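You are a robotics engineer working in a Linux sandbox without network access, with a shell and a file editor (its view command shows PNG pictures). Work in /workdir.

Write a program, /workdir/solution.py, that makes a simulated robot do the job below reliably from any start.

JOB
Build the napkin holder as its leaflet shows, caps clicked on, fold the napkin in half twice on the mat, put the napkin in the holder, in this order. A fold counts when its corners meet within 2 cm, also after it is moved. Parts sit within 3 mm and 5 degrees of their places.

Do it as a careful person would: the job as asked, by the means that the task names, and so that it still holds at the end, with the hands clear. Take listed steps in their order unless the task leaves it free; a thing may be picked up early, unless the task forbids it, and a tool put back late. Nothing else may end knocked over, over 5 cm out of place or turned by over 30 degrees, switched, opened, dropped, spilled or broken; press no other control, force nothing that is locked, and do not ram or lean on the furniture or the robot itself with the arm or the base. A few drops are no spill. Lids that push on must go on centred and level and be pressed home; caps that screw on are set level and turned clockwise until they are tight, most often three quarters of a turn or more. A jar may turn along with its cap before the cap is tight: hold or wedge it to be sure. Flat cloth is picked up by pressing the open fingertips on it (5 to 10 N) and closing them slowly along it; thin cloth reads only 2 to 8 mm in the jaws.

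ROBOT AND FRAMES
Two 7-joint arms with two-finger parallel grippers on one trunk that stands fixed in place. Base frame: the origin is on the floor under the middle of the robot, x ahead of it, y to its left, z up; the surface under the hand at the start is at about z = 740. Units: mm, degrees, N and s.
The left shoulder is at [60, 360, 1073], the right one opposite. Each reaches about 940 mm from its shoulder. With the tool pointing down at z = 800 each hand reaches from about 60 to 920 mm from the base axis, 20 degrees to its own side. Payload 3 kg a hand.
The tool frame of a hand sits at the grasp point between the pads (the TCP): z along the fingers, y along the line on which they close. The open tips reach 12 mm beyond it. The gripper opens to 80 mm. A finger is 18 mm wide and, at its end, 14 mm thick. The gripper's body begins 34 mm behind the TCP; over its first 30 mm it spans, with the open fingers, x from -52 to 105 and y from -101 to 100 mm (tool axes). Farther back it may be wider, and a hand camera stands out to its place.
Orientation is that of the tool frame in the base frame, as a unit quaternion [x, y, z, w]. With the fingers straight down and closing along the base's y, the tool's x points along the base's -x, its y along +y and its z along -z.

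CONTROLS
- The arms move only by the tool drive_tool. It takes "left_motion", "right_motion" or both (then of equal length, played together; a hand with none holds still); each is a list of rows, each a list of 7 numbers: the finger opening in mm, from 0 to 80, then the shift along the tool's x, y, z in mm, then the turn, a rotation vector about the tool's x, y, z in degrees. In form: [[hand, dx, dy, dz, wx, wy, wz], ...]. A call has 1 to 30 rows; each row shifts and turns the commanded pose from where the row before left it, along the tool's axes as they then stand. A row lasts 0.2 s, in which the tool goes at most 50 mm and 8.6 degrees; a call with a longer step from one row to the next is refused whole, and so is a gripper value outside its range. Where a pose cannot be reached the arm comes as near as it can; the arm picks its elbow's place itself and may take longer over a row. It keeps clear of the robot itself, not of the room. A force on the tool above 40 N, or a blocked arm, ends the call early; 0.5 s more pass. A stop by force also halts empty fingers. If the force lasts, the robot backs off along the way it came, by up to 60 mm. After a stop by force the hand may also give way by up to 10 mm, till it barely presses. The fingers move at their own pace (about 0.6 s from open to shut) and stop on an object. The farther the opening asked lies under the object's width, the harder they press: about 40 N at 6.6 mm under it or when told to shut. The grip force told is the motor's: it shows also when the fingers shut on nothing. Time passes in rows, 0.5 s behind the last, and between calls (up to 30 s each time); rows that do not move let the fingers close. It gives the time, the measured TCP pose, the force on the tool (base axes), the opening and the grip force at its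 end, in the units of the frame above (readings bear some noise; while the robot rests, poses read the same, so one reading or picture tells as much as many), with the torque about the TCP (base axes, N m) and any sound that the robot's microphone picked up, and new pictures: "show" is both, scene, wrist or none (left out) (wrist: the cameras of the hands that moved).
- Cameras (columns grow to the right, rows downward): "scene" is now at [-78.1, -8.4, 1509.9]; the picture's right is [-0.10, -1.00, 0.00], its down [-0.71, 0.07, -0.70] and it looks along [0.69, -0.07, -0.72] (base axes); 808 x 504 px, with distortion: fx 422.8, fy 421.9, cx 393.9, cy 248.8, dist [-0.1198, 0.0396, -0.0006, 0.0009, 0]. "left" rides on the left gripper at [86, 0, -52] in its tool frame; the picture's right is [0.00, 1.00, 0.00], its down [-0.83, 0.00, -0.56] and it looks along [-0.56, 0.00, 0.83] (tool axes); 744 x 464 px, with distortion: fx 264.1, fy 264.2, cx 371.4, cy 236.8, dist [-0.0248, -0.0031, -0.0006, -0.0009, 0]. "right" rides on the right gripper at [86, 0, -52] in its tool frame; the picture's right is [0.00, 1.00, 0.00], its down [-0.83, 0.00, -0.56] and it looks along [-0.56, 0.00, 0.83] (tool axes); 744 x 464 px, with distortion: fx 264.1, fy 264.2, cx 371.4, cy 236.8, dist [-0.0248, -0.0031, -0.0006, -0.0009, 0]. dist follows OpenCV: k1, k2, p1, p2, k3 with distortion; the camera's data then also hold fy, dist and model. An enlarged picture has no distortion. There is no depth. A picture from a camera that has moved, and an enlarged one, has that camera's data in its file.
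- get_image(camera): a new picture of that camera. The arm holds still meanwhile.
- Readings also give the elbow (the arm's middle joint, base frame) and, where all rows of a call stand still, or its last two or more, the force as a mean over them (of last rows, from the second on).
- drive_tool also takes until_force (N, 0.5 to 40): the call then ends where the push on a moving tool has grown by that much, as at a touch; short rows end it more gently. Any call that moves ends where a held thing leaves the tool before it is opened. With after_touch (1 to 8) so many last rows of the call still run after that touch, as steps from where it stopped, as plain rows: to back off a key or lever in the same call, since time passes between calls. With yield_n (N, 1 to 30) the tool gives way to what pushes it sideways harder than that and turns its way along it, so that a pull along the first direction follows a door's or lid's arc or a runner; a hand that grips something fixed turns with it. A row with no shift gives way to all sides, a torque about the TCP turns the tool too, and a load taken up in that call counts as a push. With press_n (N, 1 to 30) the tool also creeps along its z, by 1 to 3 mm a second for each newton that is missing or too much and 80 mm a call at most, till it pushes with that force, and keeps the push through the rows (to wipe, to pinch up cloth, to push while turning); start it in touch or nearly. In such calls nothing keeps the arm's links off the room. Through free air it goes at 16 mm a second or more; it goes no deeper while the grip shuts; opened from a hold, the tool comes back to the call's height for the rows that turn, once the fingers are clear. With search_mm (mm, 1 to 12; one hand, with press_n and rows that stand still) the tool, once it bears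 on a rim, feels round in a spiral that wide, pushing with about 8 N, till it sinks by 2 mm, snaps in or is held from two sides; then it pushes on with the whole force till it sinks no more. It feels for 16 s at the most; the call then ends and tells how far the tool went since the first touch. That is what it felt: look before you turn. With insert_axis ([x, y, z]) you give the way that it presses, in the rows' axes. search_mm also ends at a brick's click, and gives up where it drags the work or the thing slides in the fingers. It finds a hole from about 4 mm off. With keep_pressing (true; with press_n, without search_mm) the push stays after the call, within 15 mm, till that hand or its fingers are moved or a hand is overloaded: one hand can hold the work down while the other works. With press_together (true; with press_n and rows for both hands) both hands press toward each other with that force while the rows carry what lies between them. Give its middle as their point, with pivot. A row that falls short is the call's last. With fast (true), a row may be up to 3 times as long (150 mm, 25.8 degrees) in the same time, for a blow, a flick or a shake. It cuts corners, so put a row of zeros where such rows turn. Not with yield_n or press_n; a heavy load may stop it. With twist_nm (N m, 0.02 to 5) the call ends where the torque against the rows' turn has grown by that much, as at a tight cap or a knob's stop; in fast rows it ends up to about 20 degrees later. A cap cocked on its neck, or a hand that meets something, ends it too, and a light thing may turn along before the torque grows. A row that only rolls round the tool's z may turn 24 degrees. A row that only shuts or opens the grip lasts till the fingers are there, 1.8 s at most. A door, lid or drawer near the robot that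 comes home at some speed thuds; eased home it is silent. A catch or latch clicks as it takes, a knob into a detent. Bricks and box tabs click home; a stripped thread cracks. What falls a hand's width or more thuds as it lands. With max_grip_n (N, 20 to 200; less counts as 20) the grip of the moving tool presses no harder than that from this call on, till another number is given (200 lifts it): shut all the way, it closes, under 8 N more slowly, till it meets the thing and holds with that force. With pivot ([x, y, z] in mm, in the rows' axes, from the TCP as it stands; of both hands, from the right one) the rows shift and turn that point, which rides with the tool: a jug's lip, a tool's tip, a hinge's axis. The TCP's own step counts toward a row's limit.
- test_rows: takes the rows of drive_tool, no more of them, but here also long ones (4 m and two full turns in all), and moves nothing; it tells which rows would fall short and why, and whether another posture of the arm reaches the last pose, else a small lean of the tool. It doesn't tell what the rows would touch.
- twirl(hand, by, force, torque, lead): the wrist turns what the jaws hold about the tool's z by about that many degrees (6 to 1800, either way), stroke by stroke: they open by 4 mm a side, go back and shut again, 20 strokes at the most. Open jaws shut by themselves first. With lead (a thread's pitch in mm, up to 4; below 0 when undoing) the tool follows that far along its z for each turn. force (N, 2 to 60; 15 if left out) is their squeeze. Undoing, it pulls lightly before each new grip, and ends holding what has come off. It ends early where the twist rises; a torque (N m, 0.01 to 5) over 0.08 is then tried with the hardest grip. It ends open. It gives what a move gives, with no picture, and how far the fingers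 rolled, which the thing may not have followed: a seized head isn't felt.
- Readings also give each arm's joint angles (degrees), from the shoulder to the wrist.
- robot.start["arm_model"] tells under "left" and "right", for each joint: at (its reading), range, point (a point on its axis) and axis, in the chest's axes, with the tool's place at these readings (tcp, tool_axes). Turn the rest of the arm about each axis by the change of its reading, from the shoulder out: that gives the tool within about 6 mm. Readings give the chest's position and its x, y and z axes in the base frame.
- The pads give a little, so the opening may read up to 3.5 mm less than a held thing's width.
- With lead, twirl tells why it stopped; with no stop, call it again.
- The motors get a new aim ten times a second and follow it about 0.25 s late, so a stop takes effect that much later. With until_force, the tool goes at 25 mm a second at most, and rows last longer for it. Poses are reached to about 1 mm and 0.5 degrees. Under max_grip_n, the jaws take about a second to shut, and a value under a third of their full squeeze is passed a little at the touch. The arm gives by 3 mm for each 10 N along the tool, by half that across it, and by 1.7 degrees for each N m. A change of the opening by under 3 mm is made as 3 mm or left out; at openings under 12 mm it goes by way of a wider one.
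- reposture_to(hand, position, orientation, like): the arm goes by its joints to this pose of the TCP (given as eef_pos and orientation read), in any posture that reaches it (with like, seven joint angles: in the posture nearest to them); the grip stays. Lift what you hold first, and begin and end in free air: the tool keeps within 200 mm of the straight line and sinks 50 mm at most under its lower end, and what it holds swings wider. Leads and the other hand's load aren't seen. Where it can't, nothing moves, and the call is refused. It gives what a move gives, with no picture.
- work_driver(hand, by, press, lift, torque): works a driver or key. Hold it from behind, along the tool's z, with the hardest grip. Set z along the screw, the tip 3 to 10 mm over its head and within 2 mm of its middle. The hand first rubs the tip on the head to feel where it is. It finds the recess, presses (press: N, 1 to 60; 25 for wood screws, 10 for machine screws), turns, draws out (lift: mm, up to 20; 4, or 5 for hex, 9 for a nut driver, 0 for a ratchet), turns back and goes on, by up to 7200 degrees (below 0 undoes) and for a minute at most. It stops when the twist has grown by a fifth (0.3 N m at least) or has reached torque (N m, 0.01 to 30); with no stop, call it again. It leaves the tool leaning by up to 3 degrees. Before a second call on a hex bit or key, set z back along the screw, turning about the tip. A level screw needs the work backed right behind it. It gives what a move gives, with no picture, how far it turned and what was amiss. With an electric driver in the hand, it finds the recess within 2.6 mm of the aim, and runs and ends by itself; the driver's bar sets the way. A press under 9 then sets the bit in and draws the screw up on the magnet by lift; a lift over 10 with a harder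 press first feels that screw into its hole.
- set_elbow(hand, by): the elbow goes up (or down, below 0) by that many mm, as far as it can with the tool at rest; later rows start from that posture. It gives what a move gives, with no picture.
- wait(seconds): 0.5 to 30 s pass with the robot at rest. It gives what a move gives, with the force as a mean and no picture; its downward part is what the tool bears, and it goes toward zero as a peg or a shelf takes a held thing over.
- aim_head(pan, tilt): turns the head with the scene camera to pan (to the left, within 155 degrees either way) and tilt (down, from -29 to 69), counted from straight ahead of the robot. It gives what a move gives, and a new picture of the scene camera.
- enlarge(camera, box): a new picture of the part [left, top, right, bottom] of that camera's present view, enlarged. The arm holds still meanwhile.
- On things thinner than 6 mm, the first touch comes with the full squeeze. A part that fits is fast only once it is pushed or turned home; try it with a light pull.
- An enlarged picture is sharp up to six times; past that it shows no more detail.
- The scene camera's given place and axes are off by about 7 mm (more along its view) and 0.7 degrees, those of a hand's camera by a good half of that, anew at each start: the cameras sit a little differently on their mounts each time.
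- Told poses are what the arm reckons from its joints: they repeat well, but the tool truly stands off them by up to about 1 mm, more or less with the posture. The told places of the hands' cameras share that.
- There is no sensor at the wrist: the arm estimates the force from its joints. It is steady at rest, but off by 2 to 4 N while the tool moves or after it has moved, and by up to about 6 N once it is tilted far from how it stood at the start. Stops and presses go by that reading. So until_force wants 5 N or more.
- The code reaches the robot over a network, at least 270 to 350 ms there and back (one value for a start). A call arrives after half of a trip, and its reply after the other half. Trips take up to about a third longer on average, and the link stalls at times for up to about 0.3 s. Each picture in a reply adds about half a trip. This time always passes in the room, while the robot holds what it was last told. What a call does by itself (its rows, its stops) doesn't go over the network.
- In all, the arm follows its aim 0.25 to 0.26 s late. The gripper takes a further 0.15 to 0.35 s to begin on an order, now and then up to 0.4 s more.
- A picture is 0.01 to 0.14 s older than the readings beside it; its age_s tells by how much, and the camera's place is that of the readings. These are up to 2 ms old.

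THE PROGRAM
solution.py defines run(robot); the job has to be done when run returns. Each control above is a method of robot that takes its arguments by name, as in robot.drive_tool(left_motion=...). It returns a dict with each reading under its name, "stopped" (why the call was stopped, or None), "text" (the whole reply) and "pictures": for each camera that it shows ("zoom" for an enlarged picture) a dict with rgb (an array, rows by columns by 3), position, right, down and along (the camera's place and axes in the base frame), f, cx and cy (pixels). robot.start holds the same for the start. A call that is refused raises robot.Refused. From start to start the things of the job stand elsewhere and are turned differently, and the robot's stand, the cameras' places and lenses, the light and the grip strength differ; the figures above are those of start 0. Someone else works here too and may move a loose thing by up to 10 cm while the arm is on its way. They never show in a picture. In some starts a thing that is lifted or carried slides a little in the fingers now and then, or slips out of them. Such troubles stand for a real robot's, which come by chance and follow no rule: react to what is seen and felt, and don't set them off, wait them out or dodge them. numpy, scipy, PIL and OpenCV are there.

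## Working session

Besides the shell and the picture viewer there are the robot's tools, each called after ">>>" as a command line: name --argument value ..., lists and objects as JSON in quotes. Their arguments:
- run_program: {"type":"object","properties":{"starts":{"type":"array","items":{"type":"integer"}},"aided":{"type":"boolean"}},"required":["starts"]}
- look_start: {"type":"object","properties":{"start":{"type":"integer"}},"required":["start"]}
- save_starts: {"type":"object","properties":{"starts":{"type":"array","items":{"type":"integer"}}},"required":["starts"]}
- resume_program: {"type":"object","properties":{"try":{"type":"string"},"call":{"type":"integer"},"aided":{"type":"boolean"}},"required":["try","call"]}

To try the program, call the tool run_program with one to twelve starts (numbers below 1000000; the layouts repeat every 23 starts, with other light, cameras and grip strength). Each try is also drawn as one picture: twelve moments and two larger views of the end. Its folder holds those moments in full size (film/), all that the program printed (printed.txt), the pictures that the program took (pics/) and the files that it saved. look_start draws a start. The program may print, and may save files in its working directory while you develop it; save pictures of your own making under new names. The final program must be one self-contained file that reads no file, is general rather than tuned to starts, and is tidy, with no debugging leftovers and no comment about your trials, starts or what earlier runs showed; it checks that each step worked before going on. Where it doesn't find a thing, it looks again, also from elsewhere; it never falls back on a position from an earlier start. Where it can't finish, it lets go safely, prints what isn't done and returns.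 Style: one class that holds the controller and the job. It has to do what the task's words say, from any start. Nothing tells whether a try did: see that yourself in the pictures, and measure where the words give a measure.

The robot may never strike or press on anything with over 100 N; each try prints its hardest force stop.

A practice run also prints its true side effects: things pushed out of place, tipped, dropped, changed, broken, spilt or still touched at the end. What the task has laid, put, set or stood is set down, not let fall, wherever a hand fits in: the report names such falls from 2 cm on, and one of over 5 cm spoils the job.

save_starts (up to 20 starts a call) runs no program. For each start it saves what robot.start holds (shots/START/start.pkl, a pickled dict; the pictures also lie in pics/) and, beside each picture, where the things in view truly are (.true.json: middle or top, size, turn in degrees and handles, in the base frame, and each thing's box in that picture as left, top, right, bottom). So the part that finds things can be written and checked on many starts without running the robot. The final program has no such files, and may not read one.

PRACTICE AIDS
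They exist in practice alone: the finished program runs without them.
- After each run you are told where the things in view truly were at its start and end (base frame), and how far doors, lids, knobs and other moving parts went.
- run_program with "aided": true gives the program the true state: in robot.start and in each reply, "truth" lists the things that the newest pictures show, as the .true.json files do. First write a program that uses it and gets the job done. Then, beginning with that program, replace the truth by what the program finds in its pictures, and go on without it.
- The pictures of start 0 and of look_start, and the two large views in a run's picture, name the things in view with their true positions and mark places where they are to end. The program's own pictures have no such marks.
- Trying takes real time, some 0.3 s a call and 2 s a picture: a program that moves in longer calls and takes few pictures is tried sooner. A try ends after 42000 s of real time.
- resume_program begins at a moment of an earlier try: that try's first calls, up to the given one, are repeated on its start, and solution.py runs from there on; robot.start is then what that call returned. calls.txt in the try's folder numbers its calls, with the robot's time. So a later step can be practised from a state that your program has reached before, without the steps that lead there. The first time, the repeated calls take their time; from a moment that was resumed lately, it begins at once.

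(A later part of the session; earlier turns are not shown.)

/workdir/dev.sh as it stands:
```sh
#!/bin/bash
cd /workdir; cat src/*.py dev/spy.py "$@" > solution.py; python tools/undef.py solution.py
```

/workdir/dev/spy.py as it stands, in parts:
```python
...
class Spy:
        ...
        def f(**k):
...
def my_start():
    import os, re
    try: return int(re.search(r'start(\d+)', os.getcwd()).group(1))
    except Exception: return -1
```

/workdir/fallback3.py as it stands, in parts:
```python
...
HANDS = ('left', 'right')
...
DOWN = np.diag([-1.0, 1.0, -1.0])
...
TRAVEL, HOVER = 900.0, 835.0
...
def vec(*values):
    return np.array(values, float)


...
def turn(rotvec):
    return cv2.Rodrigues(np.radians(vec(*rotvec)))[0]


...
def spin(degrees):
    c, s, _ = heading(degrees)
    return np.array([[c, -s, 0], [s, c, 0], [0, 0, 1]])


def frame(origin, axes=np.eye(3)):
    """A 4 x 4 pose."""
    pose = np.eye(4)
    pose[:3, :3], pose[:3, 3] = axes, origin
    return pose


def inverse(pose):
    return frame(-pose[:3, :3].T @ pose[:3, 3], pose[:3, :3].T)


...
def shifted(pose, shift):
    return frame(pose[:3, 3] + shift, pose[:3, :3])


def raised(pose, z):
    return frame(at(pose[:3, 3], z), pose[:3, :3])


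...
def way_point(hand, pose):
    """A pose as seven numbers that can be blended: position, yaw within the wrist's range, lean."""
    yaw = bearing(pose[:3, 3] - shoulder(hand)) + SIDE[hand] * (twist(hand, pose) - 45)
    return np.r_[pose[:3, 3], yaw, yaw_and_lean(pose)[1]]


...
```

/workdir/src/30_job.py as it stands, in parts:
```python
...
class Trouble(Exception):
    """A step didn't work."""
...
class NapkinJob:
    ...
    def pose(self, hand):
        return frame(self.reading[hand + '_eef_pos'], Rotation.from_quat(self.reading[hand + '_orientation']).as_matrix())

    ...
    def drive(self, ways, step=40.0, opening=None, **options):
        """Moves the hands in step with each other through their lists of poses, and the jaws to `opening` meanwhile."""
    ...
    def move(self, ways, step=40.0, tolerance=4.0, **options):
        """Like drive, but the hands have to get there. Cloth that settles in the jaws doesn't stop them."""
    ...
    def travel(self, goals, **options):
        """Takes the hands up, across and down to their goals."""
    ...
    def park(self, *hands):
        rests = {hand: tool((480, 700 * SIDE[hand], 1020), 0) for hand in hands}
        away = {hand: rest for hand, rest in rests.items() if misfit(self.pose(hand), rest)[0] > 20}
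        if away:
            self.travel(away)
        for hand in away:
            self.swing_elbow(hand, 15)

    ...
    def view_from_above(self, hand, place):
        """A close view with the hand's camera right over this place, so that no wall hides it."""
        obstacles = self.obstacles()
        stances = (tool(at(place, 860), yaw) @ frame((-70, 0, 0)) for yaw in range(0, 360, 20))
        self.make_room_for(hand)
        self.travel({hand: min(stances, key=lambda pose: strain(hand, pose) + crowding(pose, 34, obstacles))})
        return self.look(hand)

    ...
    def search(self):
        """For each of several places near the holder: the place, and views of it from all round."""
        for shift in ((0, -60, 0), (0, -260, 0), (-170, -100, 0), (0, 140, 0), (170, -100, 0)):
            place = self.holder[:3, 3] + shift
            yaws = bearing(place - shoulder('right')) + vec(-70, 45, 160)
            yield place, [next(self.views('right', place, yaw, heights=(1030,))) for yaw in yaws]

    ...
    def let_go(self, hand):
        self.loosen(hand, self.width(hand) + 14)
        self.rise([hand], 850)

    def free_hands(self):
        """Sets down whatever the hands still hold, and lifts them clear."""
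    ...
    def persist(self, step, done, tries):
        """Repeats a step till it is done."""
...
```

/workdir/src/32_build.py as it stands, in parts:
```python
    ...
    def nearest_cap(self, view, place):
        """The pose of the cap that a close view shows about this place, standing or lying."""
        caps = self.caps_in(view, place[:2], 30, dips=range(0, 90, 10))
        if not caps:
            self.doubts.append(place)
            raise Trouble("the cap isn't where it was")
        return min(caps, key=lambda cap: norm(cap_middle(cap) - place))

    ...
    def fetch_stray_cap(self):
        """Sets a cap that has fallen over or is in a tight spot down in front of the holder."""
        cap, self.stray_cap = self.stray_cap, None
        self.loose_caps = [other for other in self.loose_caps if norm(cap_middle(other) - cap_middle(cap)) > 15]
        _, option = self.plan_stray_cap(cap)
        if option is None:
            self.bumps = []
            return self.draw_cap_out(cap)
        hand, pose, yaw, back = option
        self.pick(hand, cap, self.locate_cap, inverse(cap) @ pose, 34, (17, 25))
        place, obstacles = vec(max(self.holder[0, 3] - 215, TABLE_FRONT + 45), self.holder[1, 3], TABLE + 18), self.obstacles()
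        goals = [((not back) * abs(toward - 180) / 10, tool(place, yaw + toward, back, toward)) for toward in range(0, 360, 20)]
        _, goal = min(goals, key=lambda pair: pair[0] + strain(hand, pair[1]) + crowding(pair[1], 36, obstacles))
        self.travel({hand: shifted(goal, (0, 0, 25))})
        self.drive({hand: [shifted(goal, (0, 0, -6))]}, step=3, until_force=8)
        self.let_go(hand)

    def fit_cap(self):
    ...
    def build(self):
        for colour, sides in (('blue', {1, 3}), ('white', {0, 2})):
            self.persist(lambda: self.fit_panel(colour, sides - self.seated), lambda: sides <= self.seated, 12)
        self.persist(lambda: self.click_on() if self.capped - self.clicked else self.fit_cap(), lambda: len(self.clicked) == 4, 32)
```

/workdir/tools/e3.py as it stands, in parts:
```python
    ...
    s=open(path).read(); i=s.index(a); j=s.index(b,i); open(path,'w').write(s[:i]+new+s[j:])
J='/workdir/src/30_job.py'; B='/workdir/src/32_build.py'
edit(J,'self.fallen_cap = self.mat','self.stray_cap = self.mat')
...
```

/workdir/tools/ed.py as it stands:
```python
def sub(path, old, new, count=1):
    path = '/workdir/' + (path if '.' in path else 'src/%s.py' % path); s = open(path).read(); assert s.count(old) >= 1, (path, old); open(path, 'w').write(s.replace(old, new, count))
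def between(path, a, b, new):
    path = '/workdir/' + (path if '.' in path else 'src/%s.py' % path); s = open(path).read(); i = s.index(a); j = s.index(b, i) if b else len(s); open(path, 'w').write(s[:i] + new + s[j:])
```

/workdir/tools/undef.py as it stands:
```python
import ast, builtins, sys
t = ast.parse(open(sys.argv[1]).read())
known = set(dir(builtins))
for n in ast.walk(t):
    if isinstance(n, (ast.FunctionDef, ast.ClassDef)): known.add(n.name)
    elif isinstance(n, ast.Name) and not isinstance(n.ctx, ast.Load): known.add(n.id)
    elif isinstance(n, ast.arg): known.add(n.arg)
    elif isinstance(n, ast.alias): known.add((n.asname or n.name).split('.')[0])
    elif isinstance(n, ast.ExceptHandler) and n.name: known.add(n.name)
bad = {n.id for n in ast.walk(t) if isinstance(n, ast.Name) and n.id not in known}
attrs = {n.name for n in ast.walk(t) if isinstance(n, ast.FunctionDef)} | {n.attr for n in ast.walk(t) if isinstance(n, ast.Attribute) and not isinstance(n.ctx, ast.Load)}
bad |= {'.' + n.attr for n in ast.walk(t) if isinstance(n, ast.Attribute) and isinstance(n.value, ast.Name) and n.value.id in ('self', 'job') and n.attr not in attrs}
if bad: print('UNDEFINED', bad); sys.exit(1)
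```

```bash
cd /workdir && grep -v -E "views|track track_holder" runs/270_start534/spy.txt | sed -n 10,75p | cut -c1-170; grep -n -B6 -A3 -E "STOP.*(40|above|limit)" runs/270_start534/spy.txt | cut -c1-220 | head -30
```

```text
#17 pick>travel  r [788.3, -14.4, 835.1] w34.0 F[2, 0, 1]
#18 pick>locate_cap camera=right
#18    TROUBLE the cap isn't turned as it seemed to be
#19 free_hands>rise  r [788.2, -14.4, 899.9] w34.0 F[0, -1, 1]
#20 view_from_above>travel  r [713.2, -17.0, 860.4] w34.0 F[1, 0, 1]
#21 g>view_from_above camera=right
#22 draw_cap_out>travel  r [778.5, -19.6, 835.2] w0.0 F[1, 0, 0]
#23 g>draw_cap_out until_force=9 r [778.1, -20.3, 777.8] w0.0 F[1, 0, 2]
#24 g>draw_cap_out press_n=5 keep_pressing=True r [778.9, -20.5, 773.0] w0.0 F[2, -1, 2]
#25 g>draw_cap_out press_n=5 r [795.4, -45.5, 772.9] w0.0 F[1, 1, 4]
#26 draw_cap_out>rise  r [794.7, -45.4, 848.6] w0.0 F[2, -1, -1]
#31 pick>travel  r [799.5, -21.1, 835.7] w34.0 F[1, 0, 0]
#32 pick>locate_cap camera=right
#32    TROUBLE the cap isn't turned as it seemed to be
#33 free_hands>rise  r [798.7, -21.9, 899.6] w34.0 F[2, 0, -2]
#34 pick>travel  r [797.4, -24.5, 835.2] w34.0 F[1, -1, 2]
#35 pick>locate_cap camera=right
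#35    track locate_cap sup 1.00 step [ 0.35  0.28 -0.   -0.    0.    0.06]
#36 fetch_stray_cap>pick  r [796.8, -26.0, 822.4] w34.0 F[0, 1, 2]
#37 fetch_stray_cap>pick until_force=9 r [795.7, -26.0, 759.8] w34.0 F[1, 0, 1]
#38 take>set_grip  r [795.6, -26.1, 759.5] w22.8 F[1, 1, 2]
#39 pick>rise  r [795.0, -26.5, 850.1] w22.8 F[0, 0, 1]
#40 fetch_stray_cap>travel  r [428.0, -103.3, 783.4] w22.8 F[0, 0, 1]
#41 g>fetch_stray_cap until_force=8 r [428.4, -103.2, 759.4] w22.8 F[0, -1, 1] STOP stopped in row 10 (right hand): the force on the tool changed by as much as was asked;
#42 loosen>set_grip  r [428.4, -103.2, 759.3] w36.8 F[0, -1, 1]
#43 let_go>rise  r [428.4, -103.9, 850.7] w36.8 F[0, 0, -2]
#50 pick>travel  r [782.1, -467.1, 832.0] w33.8 F[0, -2, 0]
#51 pick>locate_cap camera=right
#51    TROUBLE the cap isn't where it was
#52 free_hands>rise  r [781.2, -467.3, 899.6] w33.8 F[1, 0, -1]
#76 pick>travel  r [631.2, -471.9, 835.6] w33.8 F[0, -1, 1]
#77 pick>locate_cap camera=right
#77    TROUBLE the cap isn't where it was
#78 free_hands>rise  r [631.2, -471.8, 899.9] w33.8 F[0, -1, -2]
#95 pick>travel  r [422.2, -99.7, 834.4] w33.8 F[0, -1, 1]
#96 pick>locate_cap camera=right
#96    TROUBLE the cap isn't turned as it seemed to be
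#97 free_hands>rise  r [421.4, -99.3, 900.0] w33.8 F[0, 0, -1]
#98 pick>travel  r [423.4, -100.0, 835.2] w33.8 F[1, 1, 2]
#99 pick>locate_cap camera=right
#99    track locate_cap sup 1.00 step [-0.26  0.72 -0.    0.   -0.    3.89]
#100 fetch_stray_cap>pick  r [424.0, -99.6, 821.9] w33.8 F[1, 0, 3]
#101 fetch_stray_cap>pick until_force=9 r [424.0, -100.2, 757.0] w33.8 F[0, -1, 2]
#102 take>set_grip  r [423.9, -100.1, 757.0] w20.5 F[0, -1, 2]
#103 pick>rise  r [423.8, -100.5, 848.8] w20.5 F[1, 0, 1]
#104 fetch_stray_cap>travel  r [428.4, -104.1, 782.3] w20.5 F[1, 2, 2]
#105 g>fetch_stray_cap until_force=8 r [428.5, -103.6, 755.2] w20.5 F[2, 1, 2] STOP stopped in row 11 (right hand): the force on the tool passed its limit at 40 N (the re
#106 loosen>set_grip  r [428.4, -103.5, 755.2] w34.5 F[2, 1, 2]
#107 let_go>rise  r [427.3, -103.0, 849.5] w34.5 F[2, 1, -1]
#124 pick>travel  r [430.1, -101.2, 835.2] w34.5 F[1, -1, 2]
#125 pick>locate_cap camera=right
#126 fit_cap>pick  r [429.9, -101.3, 822.3] w34.5 F[0, -1, 1]
#127 fit_cap>pick until_force=9 r [429.5, -102.4, 754.6] w34.5 F[1, 0, 2]
#128 take>set_grip  r [429.7, -102.5, 754.7] w20.7 F[1, -1, 1]
#129 pick>rise  r [429.2, -102.3, 849.6] w20.7 F[1, -2, -1]
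#130 drop>travel  r [714.4, -8.2, 816.7] w20.6 F[1, -1, 0]
#131 drop>set_grip  r [714.4, -7.3, 816.9] w33.6 F[1, -1, 0]
#132 drop>rise  r [714.7, -7.6, 899.2] w33.6 F[0, -1, 0]
#136    TROUBLE a cap is in a tight spot
#137 view_from_above>travel  r [640.8, 15.3, 859.8] w33.6 F[0, 0, 1]
#138 g>view_from_above camera=right
#139 draw_cap_out>travel  r [702.9, -11.1, 834.9] w0.0 F[0, 0, 1]
#140 g>draw_cap_out until_force=9 r [701.6, -11.1, 784.5] w0.0 F[1, 0, 2]
#141 g>draw_cap_out press_n=5 keep_pressing=True r [701.9, -10.8, 781.1] w0.0 F[1, 0, 2]
#142 g>draw_cap_out press_n=5 r [677.9, -24.3, 779.5] w0.0 F[4, 1, 7]
#143 draw_cap_out>rise  r [677.4, -24.8, 846.5] w0.0 F[1, 1, -1]
113-#99    track locate_cap sup 1.00 step [-0.26  0.72 -0.    0.   -0.    3.89]
114-#100 fetch_stray_cap>pick  r [424.0, -99.6, 821.9] w33.8 F[1, 0, 3]
115-#101 fetch_stray_cap>pick until_force=9 r [424.0, -100.2, 757.0] w33.8 F[0, -1, 2]
116-#102 take>set_grip  r [423.9, -100.1, 757.0] w20.5 F[0, -1, 2]
117-#103 pick>rise  r [423.8, -100.5, 848.8] w20.5 F[1, 0, 1]
118-#104 fetch_stray_cap>travel  r [428.4, -104.1, 782.3] w20.5 F[1, 2, 2]
119:#105 g>fetch_stray_cap until_force=8 r [428.5, -103.6, 755.2] w20.5 F[2, 1, 2] STOP stopped in row 11 (right hand): the force on the tool passed its limit at 40 N (the readings are from after the stop); the commanded
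120-#106 loosen>set_grip  r [428.4, -103.5, 755.2] w34.5 F[2, 1, 2]
121-#107 let_go>rise  r [427.3, -103.0, 849.5] w34.5 F[2, 1, -1]
122-#108 views>travel  r [623.9, -106.7, 931.2] w34.5 F[0, 0, 1]
```

```bash
cd /workdir/tools && python3 - <<'EOF'
from ed import *
sub('30_job','((0, -60, 0), (0, -260, 0), (-170, -100, 0), (0, 140, 0), (170, -100, 0))','((-20, -60, 0), (0, -260, 0), (-170, -100, 0), (0, 140, 0), (170, -100, 0))')
sub('32_build','''        self.travel({hand: shifted(goal, (0, 0, 25))})
        self.drive({hand: [shifted(goal, (0, 0, -6))]}, step=3, until_force=8)
        self.let_go(hand)
''','''        self.travel({hand: shifted(goal, (0, 0, 20))})
        self.drive({hand: [shifted(goal, (0, 0, -6))]}, step=1.5, until_force=7)
        self.let_go(hand)
        cap = self.nearest_cap(self.view_from_above(hand, place), place)
        self.stray_cap = cap if cap[2, 2] < 0.5 else None
''')
EOF
cd ..; cat > dev/v2.py <<'EOF'
def main(job):
    rng = np.random.default_rng(my_start()); peg = job.set_on_peg; done = set(); out = []
    import builtins
    short = {"a cap is in a tight spot": 'tight', "the cap isn't turned as it seemed to be": 'turned', "the cap isn't where it was": 'gone'}
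    globals()['print'] = lambda *a: builtins.print(*[short.get(str(x), str(x)[:60] if 'Traceback' not in str(x) else x) for x in a], end='; ')
    def drop(hand, seat):
        if len(job.capped) in done: print('OK#%d' % len(_LOG)); return peg(hand, seat)
        done.add(len(job.capped))
        start = job.pose(hand); goal = raised(job.holder @ seat @ inverse(job.held[hand]), TRAVEL)
        if rng.random() < 0.5:
            job.move({hand: [raised(start, rng.uniform(795, 850))]}, step=10); job.grip[hand] = 34.0
            job.drive({hand: [shifted(job.pose(hand), vec(rng.uniform(-25, 5), rng.uniform(-20, 20), 45))]}, step=15); print('\nLIFT')
        else:
            a, b = way_point(hand, raised(start, TRAVEL)), way_point(hand, goal); p = a + (b - a) * rng.uniform(0, 0.7)
            job.travel({hand: frame(p[:3], turn(p[4:]) @ spin(p[3]) @ DOWN)}); job.grip[hand] = 34.0; job.drive({hand: [goal]}, step=rng.uniform(8, 40)); print('\nCARRY')
        job.held.clear(); raise Trouble('#%d' % len(_LOG))
    job.set_on_peg = drop
    for name in ('draw_cap_out', 'fetch_stray_cap', 'search'):
        def wrapit(f, name=name):
            def g(*a): print(name[:4]); return f(*a)
            return g
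        setattr(job, name, wrapit(getattr(job, name)))
    job.persist(job.survey, lambda: len(job.mount) == 2, 3)
    try: job.build(); print('ALL ON')
    except Trouble as t: print(t)
    job.free_hands(); job.park(*HANDS)
EOF
./dev.sh dev/v2.py
```

```text
(no output)
```

>>> run_program --starts '[537,538,539,540,541,542,543,557]' --aided true

```text
start 537: the program ran to its end; ended at 3 s after 1 calls; force stops 0; side effects: none; picture: runs/271_start537/film.png
truly, at the start (base frame, mm): holder middle [596.0, -195.0, 768.0], turned -90.0 degrees; snowflake panel middle [600.0, -393.0, 764.0], turned -19.0 degrees; lettered panel middle [588.0, -427.0, 764.0], turned -19.0 degrees; snowflake panel middle [576.0, -461.0, 764.0], turned -19.0 degrees; lettered panel middle [564.0, -495.0, 764.0], turned -19.0 degrees; snow cap middle [749.0, -299.0, 750.0], turned 10.0 degrees; snow cap middle [773.0, -105.0, 750.0], turned -121.0 degrees; snow cap middle [774.0, -236.0, 750.0], turned 73.0 degrees; snow cap middle [799.0, -289.0, 750.0], turned -128.0 degrees; napkin middle [737.0, 172.0, 741.0], its own corners [[557.0, 326.0, 741.0], [581.0, -7.0, 741.0], [916.0, 24.0, 741.0], [893.0, 342.0, 741.0]], 98% lying open; mat top [710.0, 160.0, 740.0], turned 90.0 degrees; holder top [596.0, -195.0, 748.0], turned 90.0 degrees; panel rest middle [582.0, -444.0, 748.0], turned -109.0 degrees; long snowflake arm middle [585.0, -572.0, 746.0], turned -3.0 degrees; long snowflake arm middle [585.0, -638.0, 746.0], turned 1.0 degrees; long snowflake arm middle [735.0, -572.0, 746.0], turned 3.0 degrees
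truly, at the end (base frame, mm): holder middle [596.0, -195.0, 768.0], turned -90.0 degrees; snowflake panel middle [600.0, -393.0, 764.0], turned -19.0 degrees; lettered panel middle [588.0, -427.0, 764.0], turned -19.0 degrees; snowflake panel middle [576.0, -461.0, 764.0], turned -19.0 degrees; lettered panel middle [564.0, -495.0, 764.0], turned -19.0 degrees; snow cap middle [749.0, -299.0, 750.0], turned 10.0 degrees; snow cap middle [773.0, -105.0, 750.0], turned -121.0 degrees; snow cap middle [774.0, -236.0, 750.0], turned 73.0 degrees; snow cap middle [799.0, -289.0, 750.0], turned -128.0 degrees; napkin middle [737.0, 172.0, 741.0], its own corners [[557.0, 326.0, 741.0], [581.0, -7.0, 741.0], [916.0, 24.0, 741.0], [893.0, 342.0, 741.0]], 98% lying open; mat top [710.0, 160.0, 740.0], turned 90.0 degrees; holder top [596.0, -195.0, 748.0], turned 90.0 degrees; long snowflake arm middle [585.0, -704.0, 746.0], turned -2.0 degrees; long snowflake arm middle [585.0, -638.0, 746.0], turned 1.0 degrees; long snowflake arm middle [585.0, -770.0, 746.0], turned 3.0 degrees; long snowflake arm middle [585.0, -572.0, 746.0], turned -3.0 degrees
l')][-2:]), o, *['%s %s w%.1f F%s' % (h[0], r[h + '_eef_pos'; calls 1 time 0;

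start 538: the program ran to its end; ended at 3 s after 1 calls; force stops 0; side effects: none; picture: runs/271_start538/film.png
truly, at the start (base frame, mm): holder middle [611.0, -67.0, 768.0], turned -87.0 degrees; snowflake panel middle [548.0, -256.0, 764.0], turned -15.0 degrees; lettered panel middle [539.0, -291.0, 764.0], turned -15.0 degrees; snowflake panel middle [529.0, -326.0, 764.0], turned -15.0 degrees; lettered panel middle [520.0, -361.0, 764.0], turned -15.0 degrees; snow cap middle [804.0, -18.0, 750.0], turned -10.0 degrees; snow cap middle [751.0, -238.0, 750.0], turned -178.0 degrees; snow cap middle [758.0, -348.0, 750.0], turned -11.0 degrees; snow cap middle [810.0, -212.0, 750.0], turned -101.0 degrees; napkin middle [733.0, 291.0, 741.0], its own corners [[572.0, 464.0, 741.0], [558.0, 131.0, 741.0], [894.0, 123.0, 741.0], [907.0, 442.0, 741.0]], 97% lying open; mat top [710.0, 260.0, 740.0], turned 90.0 degrees; holder top [611.0, -67.0, 748.0], turned 93.0 degrees; long snowflake arm middle [585.0, -670.0, 746.0], turned 3.0 degrees; long snowflake arm middle [585.0, -604.0, 746.0], turned -2.0 degrees; long snowflake arm middle [585.0, -538.0, 746.0], turned 1.0 degrees; long snowflake arm middle [585.0, -472.0, 746.0], turned -3.0 degrees
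truly, at the end (base frame, mm): holder middle [611.0, -67.0, 768.0], turned -87.0 degrees; snowflake panel middle [548.0, -256.0, 764.0], turned -15.0 degrees; lettered panel middle [539.0, -291.0, 764.0], turned -15.0 degrees; snowflake panel middle [529.0, -326.0, 764.0], turned -15.0 degrees; lettered panel middle [520.0, -361.0, 764.0], turned -15.0 degrees; snow cap middle [804.0, -18.0, 750.0], turned -10.0 degrees; snow cap middle [751.0, -238.0, 750.0], turned -178.0 degrees; snow cap middle [758.0, -348.0, 750.0], turned -11.0 degrees; snow cap middle [810.0, -212.0, 750.0], turned -101.0 degrees; napkin middle [733.0, 291.0, 741.0], its own corners [[572.0, 464.0, 741.0], [558.0, 131.0, 741.0], [894.0, 123.0, 741.0], [907.0, 442.0, 741.0]], 97% lying open; mat top [710.0, 260.0, 740.0], turned 90.0 degrees; holder top [611.0, -67.0, 748.0], turned 93.0 degrees; long snowflake arm middle [585.0, -670.0, 746.0], turned 3.0 degrees; long snowflake arm middle [585.0, -604.0, 746.0], turned -2.0 degrees; long snowflake arm middle [585.0, -538.0, 746.0], turned 1.0 degrees; long snowflake arm middle [585.0, -472.0, 746.0], turned -3.0 degrees
l')][-2:]), o, *['%s %s w%.1f F%s' % (h[0], r[h + '_eef_pos'; calls 1 time 0;

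start 539: the program ran to its end; ended at 4 s after 1 calls; force stops 0; side effects: none; picture: runs/271_start539/film.png
truly, at the start (base frame, mm): holder middle [558.0, -74.0, 768.0], turned -87.0 degrees; snowflake panel middle [550.0, -252.0, 764.0], turned 3.0 degrees; lettered panel middle [552.0, -288.0, 764.0], turned 3.0 degrees; snowflake panel middle [554.0, -324.0, 764.0], turned 3.0 degrees; lettered panel middle [556.0, -360.0, 764.0], turned 3.0 degrees; snow cap middle [742.0, 35.0, 750.0], turned -73.0 degrees; snow cap middle [716.0, -7.0, 750.0], turned 178.0 degrees; snow cap middle [741.0, -176.0, 750.0], turned -119.0 degrees; snow cap middle [799.0, -136.0, 750.0], turned -112.0 degrees; napkin middle [735.0, 314.0, 741.0], its own corners [[553.0, 465.0, 741.0], [582.0, 132.0, 741.0], [917.0, 169.0, 741.0], [888.0, 487.0, 741.0]], 98% lying open; mat top [710.0, 260.0, 740.0], turned 90.0 degrees; holder top [558.0, -74.0, 748.0], turned 93.0 degrees; panel rest middle [553.0, -306.0, 748.0], turned -87.0 degrees; long snowflake arm middle [585.0, -472.0, 746.0], turned -3.0 degrees; long snowflake arm middle [735.0, -472.0, 746.0], turned 3.0 degrees; long snowflake arm middle [585.0, -538.0, 746.0], turned 1.0 degrees
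truly, at the end (base frame, mm): holder middle [558.0, -74.0, 768.0], turned -87.0 degrees; snowflake panel middle [550.0, -252.0, 764.0], turned 3.0 degrees; lettered panel middle [552.0, -288.0, 764.0], turned 3.0 degrees; snowflake panel middle [554.0, -324.0, 764.0], turned 3.0 degrees; lettered panel middle [556.0, -360.0, 764.0], turned 3.0 degrees; snow cap middle [742.0, 35.0, 750.0], turned -73.0 degrees; snow cap middle [716.0, -7.0, 750.0], turned 178.0 degrees; snow cap middle [741.0, -176.0, 750.0], turned -119.0 degrees; snow cap middle [799.0, -136.0, 750.0], turned -112.0 degrees; napkin middle [735.0, 314.0, 741.0], its own corners [[553.0, 465.0, 741.0], [582.0, 132.0, 741.0], [917.0, 169.0, 741.0], [888.0, 487.0, 741.0]], 98% lying open; mat top [710.0, 260.0, 740.0], turned 90.0 degrees; holder top [558.0, -74.0, 748.0], turned 93.0 degrees; long snowflake arm middle [585.0, -670.0, 746.0], turned 3.0 degrees; long snowflake arm middle [585.0, -604.0, 746.0], turned -2.0 degrees; long snowflake arm middle [585.0, -538.0, 746.0], turned 1.0 degrees; long snowflake arm middle [585.0, -472.0, 746.0], turned -3.0 degrees
l')][-2:]), o, *['%s %s w%.1f F%s' % (h[0], r[h + '_eef_pos'; calls 1 time 0;

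start 540: the program ran to its end; ended at 4 s after 1 calls; force stops 0; side effects: none; picture: runs/271_start540/film.png
truly, at the start (base frame, mm): holder middle [589.0, -80.0, 768.0], turned -74.0 degrees; snowflake panel middle [560.0, -292.0, 764.0], turned 9.0 degrees; lettered panel middle [565.0, -327.0, 764.0], turned 9.0 degrees; snowflake panel middle [570.0, -363.0, 764.0], turned 9.0 degrees; lettered panel middle [576.0, -399.0, 764.0], turned 9.0 degrees; snow cap middle [816.0, -70.0, 750.0], turned -71.0 degrees; snow cap middle [781.0, -256.0, 750.0], turned 163.0 degrees; snow cap middle [786.0, -186.0, 750.0], turned 69.0 degrees; snow cap middle [726.0, -364.0, 750.0], turned 39.0 degrees; napkin middle [720.0, 311.0, 741.0], its own corners [[541.0, 466.0, 741.0], [563.0, 135.0, 741.0], [898.0, 163.0, 741.0], [877.0, 480.0, 741.0]], 98% lying open; mat top [710.0, 260.0, 740.0], turned 90.0 degrees; holder top [589.0, -80.0, 748.0], turned 106.0 degrees; panel rest middle [568.0, -345.0, 748.0], turned -81.0 degrees; long snowflake arm middle [585.0, -472.0, 746.0], turned -3.0 degrees; long snowflake arm middle [585.0, -538.0, 746.0], turned 1.0 degrees; long snowflake arm middle [735.0, -472.0, 746.0], turned 3.0 degrees
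truly, at the end (base frame, mm): holder middle [589.0, -80.0, 768.0], turned -74.0 degrees; snowflake panel middle [560.0, -292.0, 764.0], turned 9.0 degrees; lettered panel middle [565.0, -327.0, 764.0], turned 9.0 degrees; snowflake panel middle [570.0, -363.0, 764.0], turned 9.0 degrees; lettered panel middle [576.0, -399.0, 764.0], turned 9.0 degrees; snow cap middle [816.0, -70.0, 750.0], turned -71.0 degrees; snow cap middle [781.0, -256.0, 750.0], turned 163.0 degrees; snow cap middle [786.0, -186.0, 750.0], turned 69.0 degrees; snow cap middle [726.0, -364.0, 750.0], turned 39.0 degrees; napkin middle [720.0, 311.0, 741.0], its own corners [[541.0, 466.0, 741.0], [563.0, 135.0, 741.0], [898.0, 163.0, 741.0], [877.0, 480.0, 741.0]], 98% lying open; mat top [710.0, 260.0, 740.0], turned 90.0 degrees; holder top [589.0, -80.0, 748.0], turned 106.0 degrees; long snowflake arm middle [585.0, -670.0, 746.0], turned 3.0 degrees; long snowflake arm middle [585.0, -604.0, 746.0], turned -2.0 degrees; long snowflake arm middle [585.0, -538.0, 746.0], turned 1.0 degrees; long snowflake arm middle [585.0, -472.0, 746.0], turned -3.0 degrees
l')][-2:]), o, *['%s %s w%.1f F%s' % (h[0], r[h + '_eef_pos'; calls 1 time 0;

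start 541: the program ran to its end; ended at 3 s after 1 calls; force stops 0; side effects: none; picture: runs/271_start541/film.png
truly, at the start (base frame, mm): holder middle [615.0, -286.0, 768.0], turned 86.0 degrees; snowflake panel middle [530.0, -482.0, 764.0], turned -18.0 degrees; lettered panel middle [519.0, -516.0, 764.0], turned -18.0 degrees; snowflake panel middle [508.0, -550.0, 764.0], turned -18.0 degrees; lettered panel middle [497.0, -584.0, 764.0], turned -18.0 degrees; snow cap middle [782.0, -181.0, 750.0], turned -86.0 degrees; snow cap middle [780.0, -229.0, 750.0], turned -61.0 degrees; snow cap middle [799.0, -310.0, 750.0], turned -96.0 degrees; snow cap middle [797.0, -432.0, 750.0], turned 54.0 degrees; napkin middle [750.0, 98.0, 741.0], its own corners [[564.0, 245.0, 741.0], [601.0, -86.0, 741.0], [935.0, -42.0, 741.0], [899.0, 274.0, 741.0]], 98% lying open; mat top [710.0, 60.0, 740.0], turned 90.0 degrees; holder top [615.0, -286.0, 748.0], turned -94.0 degrees; panel rest middle [514.0, -533.0, 748.0], turned -108.0 degrees; long snowflake arm middle [585.0, -672.0, 746.0], turned -3.0 degrees
truly, at the end (base frame, mm): holder middle [615.0, -286.0, 768.0], turned 86.0 degrees; snowflake panel middle [530.0, -482.0, 764.0], turned -18.0 degrees; lettered panel middle [519.0, -516.0, 764.0], turned -18.0 degrees; snowflake panel middle [508.0, -550.0, 764.0], turned -18.0 degrees; lettered panel middle [497.0, -584.0, 764.0], turned -18.0 degrees; snow cap middle [782.0, -181.0, 750.0], turned -86.0 degrees; snow cap middle [780.0, -229.0, 750.0], turned -61.0 degrees; snow cap middle [799.0, -310.0, 750.0], turned -96.0 degrees; snow cap middle [797.0, -432.0, 750.0], turned 54.0 degrees; napkin middle [750.0, 98.0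, 741.0], its own corners [[564.0, 245.0, 741.0], [601.0, -86.0, 741.0], [935.0, -42.0, 741.0], [899.0, 274.0, 741.0]], 98% lying open; mat top [710.0, 60.0, 740.0], turned 90.0 degrees; holder top [615.0, -286.0, 748.0], turned -94.0 degrees; long snowflake arm middle [585.0, -672.0, 746.0], turned -3.0 degrees; long snowflake arm middle [585.0, -738.0, 746.0], turned 1.0 degrees; long snowflake arm middle [585.0, -804.0, 746.0], turned -2.0 degrees; panel rest middle [514.0, -533.0, 748.0], turned -108.0 degrees
l')][-2:]), o, *['%s %s w%.1f F%s' % (h[0], r[h + '_eef_pos'; calls 1 time 0;

start 542: the program ran to its end; ended at 4 s after 1 calls; force stops 0; side effects: none; picture: runs/271_start542/film.png
truly, at the start (base frame, mm): holder middle [584.0, -102.0, 768.0], turned 94.0 degrees; snowflake panel middle [618.0, -285.0, 764.0], turned -1.0 degrees; lettered panel middle [617.0, -321.0, 764.0], turned -1.0 degrees; snowflake panel middle [617.0, -357.0, 764.0], turned -1.0 degrees; lettered panel middle [616.0, -393.0, 764.0], turned -1.0 degrees; snow cap middle [786.0, -245.0, 750.0], turned 57.0 degrees; snow cap middle [756.0, -46.0, 750.0], turned -103.0 degrees; snow cap middle [773.0, -317.0, 750.0], turned -164.0 degrees; snow cap middle [794.0, -91.0, 750.0], turned -114.0 degrees; napkin middle [742.0, 318.0, 741.0], its own corners [[548.0, 453.0, 741.0], [605.0, 124.0, 741.0], [935.0, 189.0, 741.0], [879.0, 503.0, 741.0]], 98% lying open; mat top [710.0, 260.0, 740.0], turned 90.0 degrees; holder top [584.0, -102.0, 748.0], turned -86.0 degrees; panel rest middle [617.0, -339.0, 748.0], turned -91.0 degrees; long snowflake arm middle [585.0, -472.0, 746.0], turned -3.0 degrees; long snowflake arm middle [735.0, -472.0,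 746.0], turned 3.0 degrees; napkin holder leaflet middle [944.0, -165.0, 873.0], turned -90.0 degrees
truly, at the end (base frame, mm): holder middle [584.0, -102.0, 768.0], turned 94.0 degrees; snowflake panel middle [618.0, -285.0, 764.0], turned -1.0 degrees; lettered panel middle [617.0, -321.0, 764.0], turned -1.0 degrees; snowflake panel middle [617.0, -357.0, 764.0], turned -1.0 degrees; lettered panel middle [616.0, -393.0, 764.0], turned -1.0 degrees; snow cap middle [786.0, -245.0, 750.0], turned 57.0 degrees; snow cap middle [756.0, -46.0, 750.0], turned -103.0 degrees; snow cap middle [773.0, -317.0, 750.0], turned -164.0 degrees; snow cap middle [794.0, -91.0, 750.0], turned -114.0 degrees; napkin middle [742.0, 318.0, 741.0], its own corners [[548.0, 453.0, 741.0], [605.0, 124.0, 741.0], [935.0, 189.0, 741.0], [879.0, 503.0, 741.0]], 98% lying open; mat top [710.0, 260.0, 740.0], turned 90.0 degrees; holder top [584.0, -102.0, 748.0], turned -86.0 degrees; long snowflake arm middle [585.0, -670.0, 746.0], turned 3.0 degrees; long snowflake arm middle [585.0, -604.0, 746.0], turned -2.0 degrees; long snowflake arm middle [585.0, -538.0, 746.0], turned 1.0 degrees; long snowflake arm middle [585.0, -472.0, 746.0], turned -3.0 degrees
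l')][-2:]), o, *['%s %s w%.1f F%s' % (h[0], r[h + '_eef_pos'; calls 1 time 0;

start 543: the program ran to its end; ended at 3 s after 1 calls; force stops 0; side effects: none; picture: runs/271_start543/film.png
truly, at the start (base frame, mm): holder middle [559.0, -82.0, 768.0], turned -89.0 degrees; snowflake panel middle [642.0, -272.0, 764.0], turned -12.0 degrees; lettered panel middle [635.0, -307.0, 764.0], turned -12.0 degrees; snowflake panel middle [627.0, -343.0, 764.0], turned -12.0 degrees; lettered panel middle [620.0, -378.0, 764.0], turned -12.0 degrees; snow cap middle [728.0, -23.0, 750.0], turned -96.0 degrees; snow cap middle [792.0, -44.0, 750.0], turned 73.0 degrees; snow cap middle [817.0, -157.0, 750.0], turned -86.0 degrees; snow cap middle [785.0, -285.0, 750.0], turned -114.0 degrees; napkin middle [763.0, 321.0, 741.0], its own corners [[564.0, 449.0, 741.0], [633.0, 123.0, 741.0], [961.0, 199.0, 741.0], [894.0, 511.0, 741.0]], 98% lying open; mat top [710.0, 260.0, 740.0], turned 90.0 degrees; holder top [559.0, -82.0, 748.0], turned 91.0 degrees; panel rest middle [631.0, -325.0, 748.0], turned -102.0 degrees; long snowflake arm middle [585.0, -472.0, 746.0], turned -3.0 degrees; long snowflake arm middle [735.0, -472.0, 746.0], turned 3.0 degrees; long snowflake arm middle [585.0, -538.0, 746.0], turned 1.0 degrees
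truly, at the end (base frame, mm): holder middle [559.0, -82.0, 768.0], turned -89.0 degrees; snowflake panel middle [642.0, -272.0, 764.0], turned -12.0 degrees; lettered panel middle [635.0, -307.0, 764.0], turned -12.0 degrees; snowflake panel middle [627.0, -343.0, 764.0], turned -12.0 degrees; lettered panel middle [620.0, -378.0, 764.0], turned -12.0 degrees; snow cap middle [728.0, -23.0, 750.0], turned -96.0 degrees; snow cap middle [792.0, -44.0, 750.0], turned 73.0 degrees; snow cap middle [817.0, -157.0, 750.0], turned -86.0 degrees; snow cap middle [785.0, -285.0, 750.0], turned -114.0 degrees; napkin middle [763.0, 321.0, 741.0], its own corners [[564.0, 449.0, 741.0], [633.0, 123.0, 741.0], [961.0, 199.0, 741.0], [894.0, 511.0, 741.0]], 98% lying open; mat top [710.0, 260.0, 740.0], turned 90.0 degrees; holder top [559.0, -82.0, 748.0], turned 91.0 degrees; long snowflake arm middle [585.0, -670.0, 746.0], turned 3.0 degrees; long snowflake arm middle [585.0, -604.0, 746.0], turned -2.0 degrees; long snowflake arm middle [585.0, -538.0, 746.0], turned 1.0 degrees; long snowflake arm middle [585.0, -472.0, 746.0], turned -3.0 degrees
l')][-2:]), o, *['%s %s w%.1f F%s' % (h[0], r[h + '_eef_pos'; calls 1 time 0;

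start 557: the program ran to its end; ended at 4 s after 1 calls; force stops 0; side effects: none; picture: runs/271_start557/film.png
truly, at the start (base frame, mm): holder middle [647.0, -97.0, 768.0], turned -84.0 degrees; snowflake panel middle [649.0, -290.0, 764.0], turned -9.0 degrees; lettered panel middle [643.0, -326.0, 764.0], turned -9.0 degrees; snowflake panel middle [638.0, -361.0, 764.0], turned -9.0 degrees; lettered panel middle [632.0, -397.0, 764.0], turned -9.0 degrees; snow cap middle [814.0, -24.0, 750.0], turned -109.0 degrees; snow cap middle [816.0, 42.0, 750.0], turned -106.0 degrees; snow cap middle [813.0, -125.0, 750.0], turned -93.0 degrees; snow cap middle [798.0, -356.0, 750.0], turned 149.0 degrees; napkin middle [652.0, 278.0, 741.0], its own corners [[496.0, 456.0, 741.0], [472.0, 123.0, 741.0], [808.0, 105.0, 741.0], [831.0, 424.0, 741.0]], 98% lying open; mat top [710.0, 260.0, 740.0], turned 90.0 degrees; holder top [647.0, -97.0, 748.0], turned 96.0 degrees; panel rest middle [640.0, -344.0, 748.0], turned -99.0 degrees; long snowflake arm middle [585.0, -472.0, 746.0], turned -3.0 degrees; long snowflake arm middle [585.0, -538.0, 746.0], turned 1.0 degrees; long snowflake arm middle [735.0, -472.0, 746.0], turned 3.0 degrees
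truly, at the end (base frame, mm): holder middle [647.0, -97.0, 768.0], turned -84.0 degrees; snowflake panel middle [649.0, -290.0, 764.0], turned -9.0 degrees; lettered panel middle [643.0, -326.0, 764.0], turned -9.0 degrees; snowflake panel middle [638.0, -361.0, 764.0], turned -9.0 degrees; lettered panel middle [632.0, -397.0, 764.0], turned -9.0 degrees; snow cap middle [814.0, -24.0, 750.0], turned -109.0 degrees; snow cap middle [816.0, 42.0, 750.0], turned -106.0 degrees; snow cap middle [813.0, -125.0, 750.0], turned -93.0 degrees; snow cap middle [798.0, -356.0, 750.0], turned 149.0 degrees; napkin middle [652.0, 278.0, 741.0], its own corners [[496.0, 456.0, 741.0], [472.0, 123.0, 741.0], [808.0, 105.0, 741.0], [831.0, 424.0, 741.0]], 98% lying open; mat top [710.0, 260.0, 740.0], turned 90.0 degrees; holder top [647.0, -97.0, 748.0], turned 96.0 degrees; long snowflake arm middle [585.0, -670.0, 746.0], turned 3.0 degrees; long snowflake arm middle [585.0, -604.0, 746.0], turned -2.0 degrees; long snowflake arm middle [585.0, -538.0, 746.0], turned 1.0 degrees; long snowflake arm middle [585.0, -472.0, 746.0], turned -3.0 degrees
l')][-2:]), o, *['%s %s w%.1f F%s' % (h[0], r[h + '_eef_pos'; calls 1 time 0;
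```

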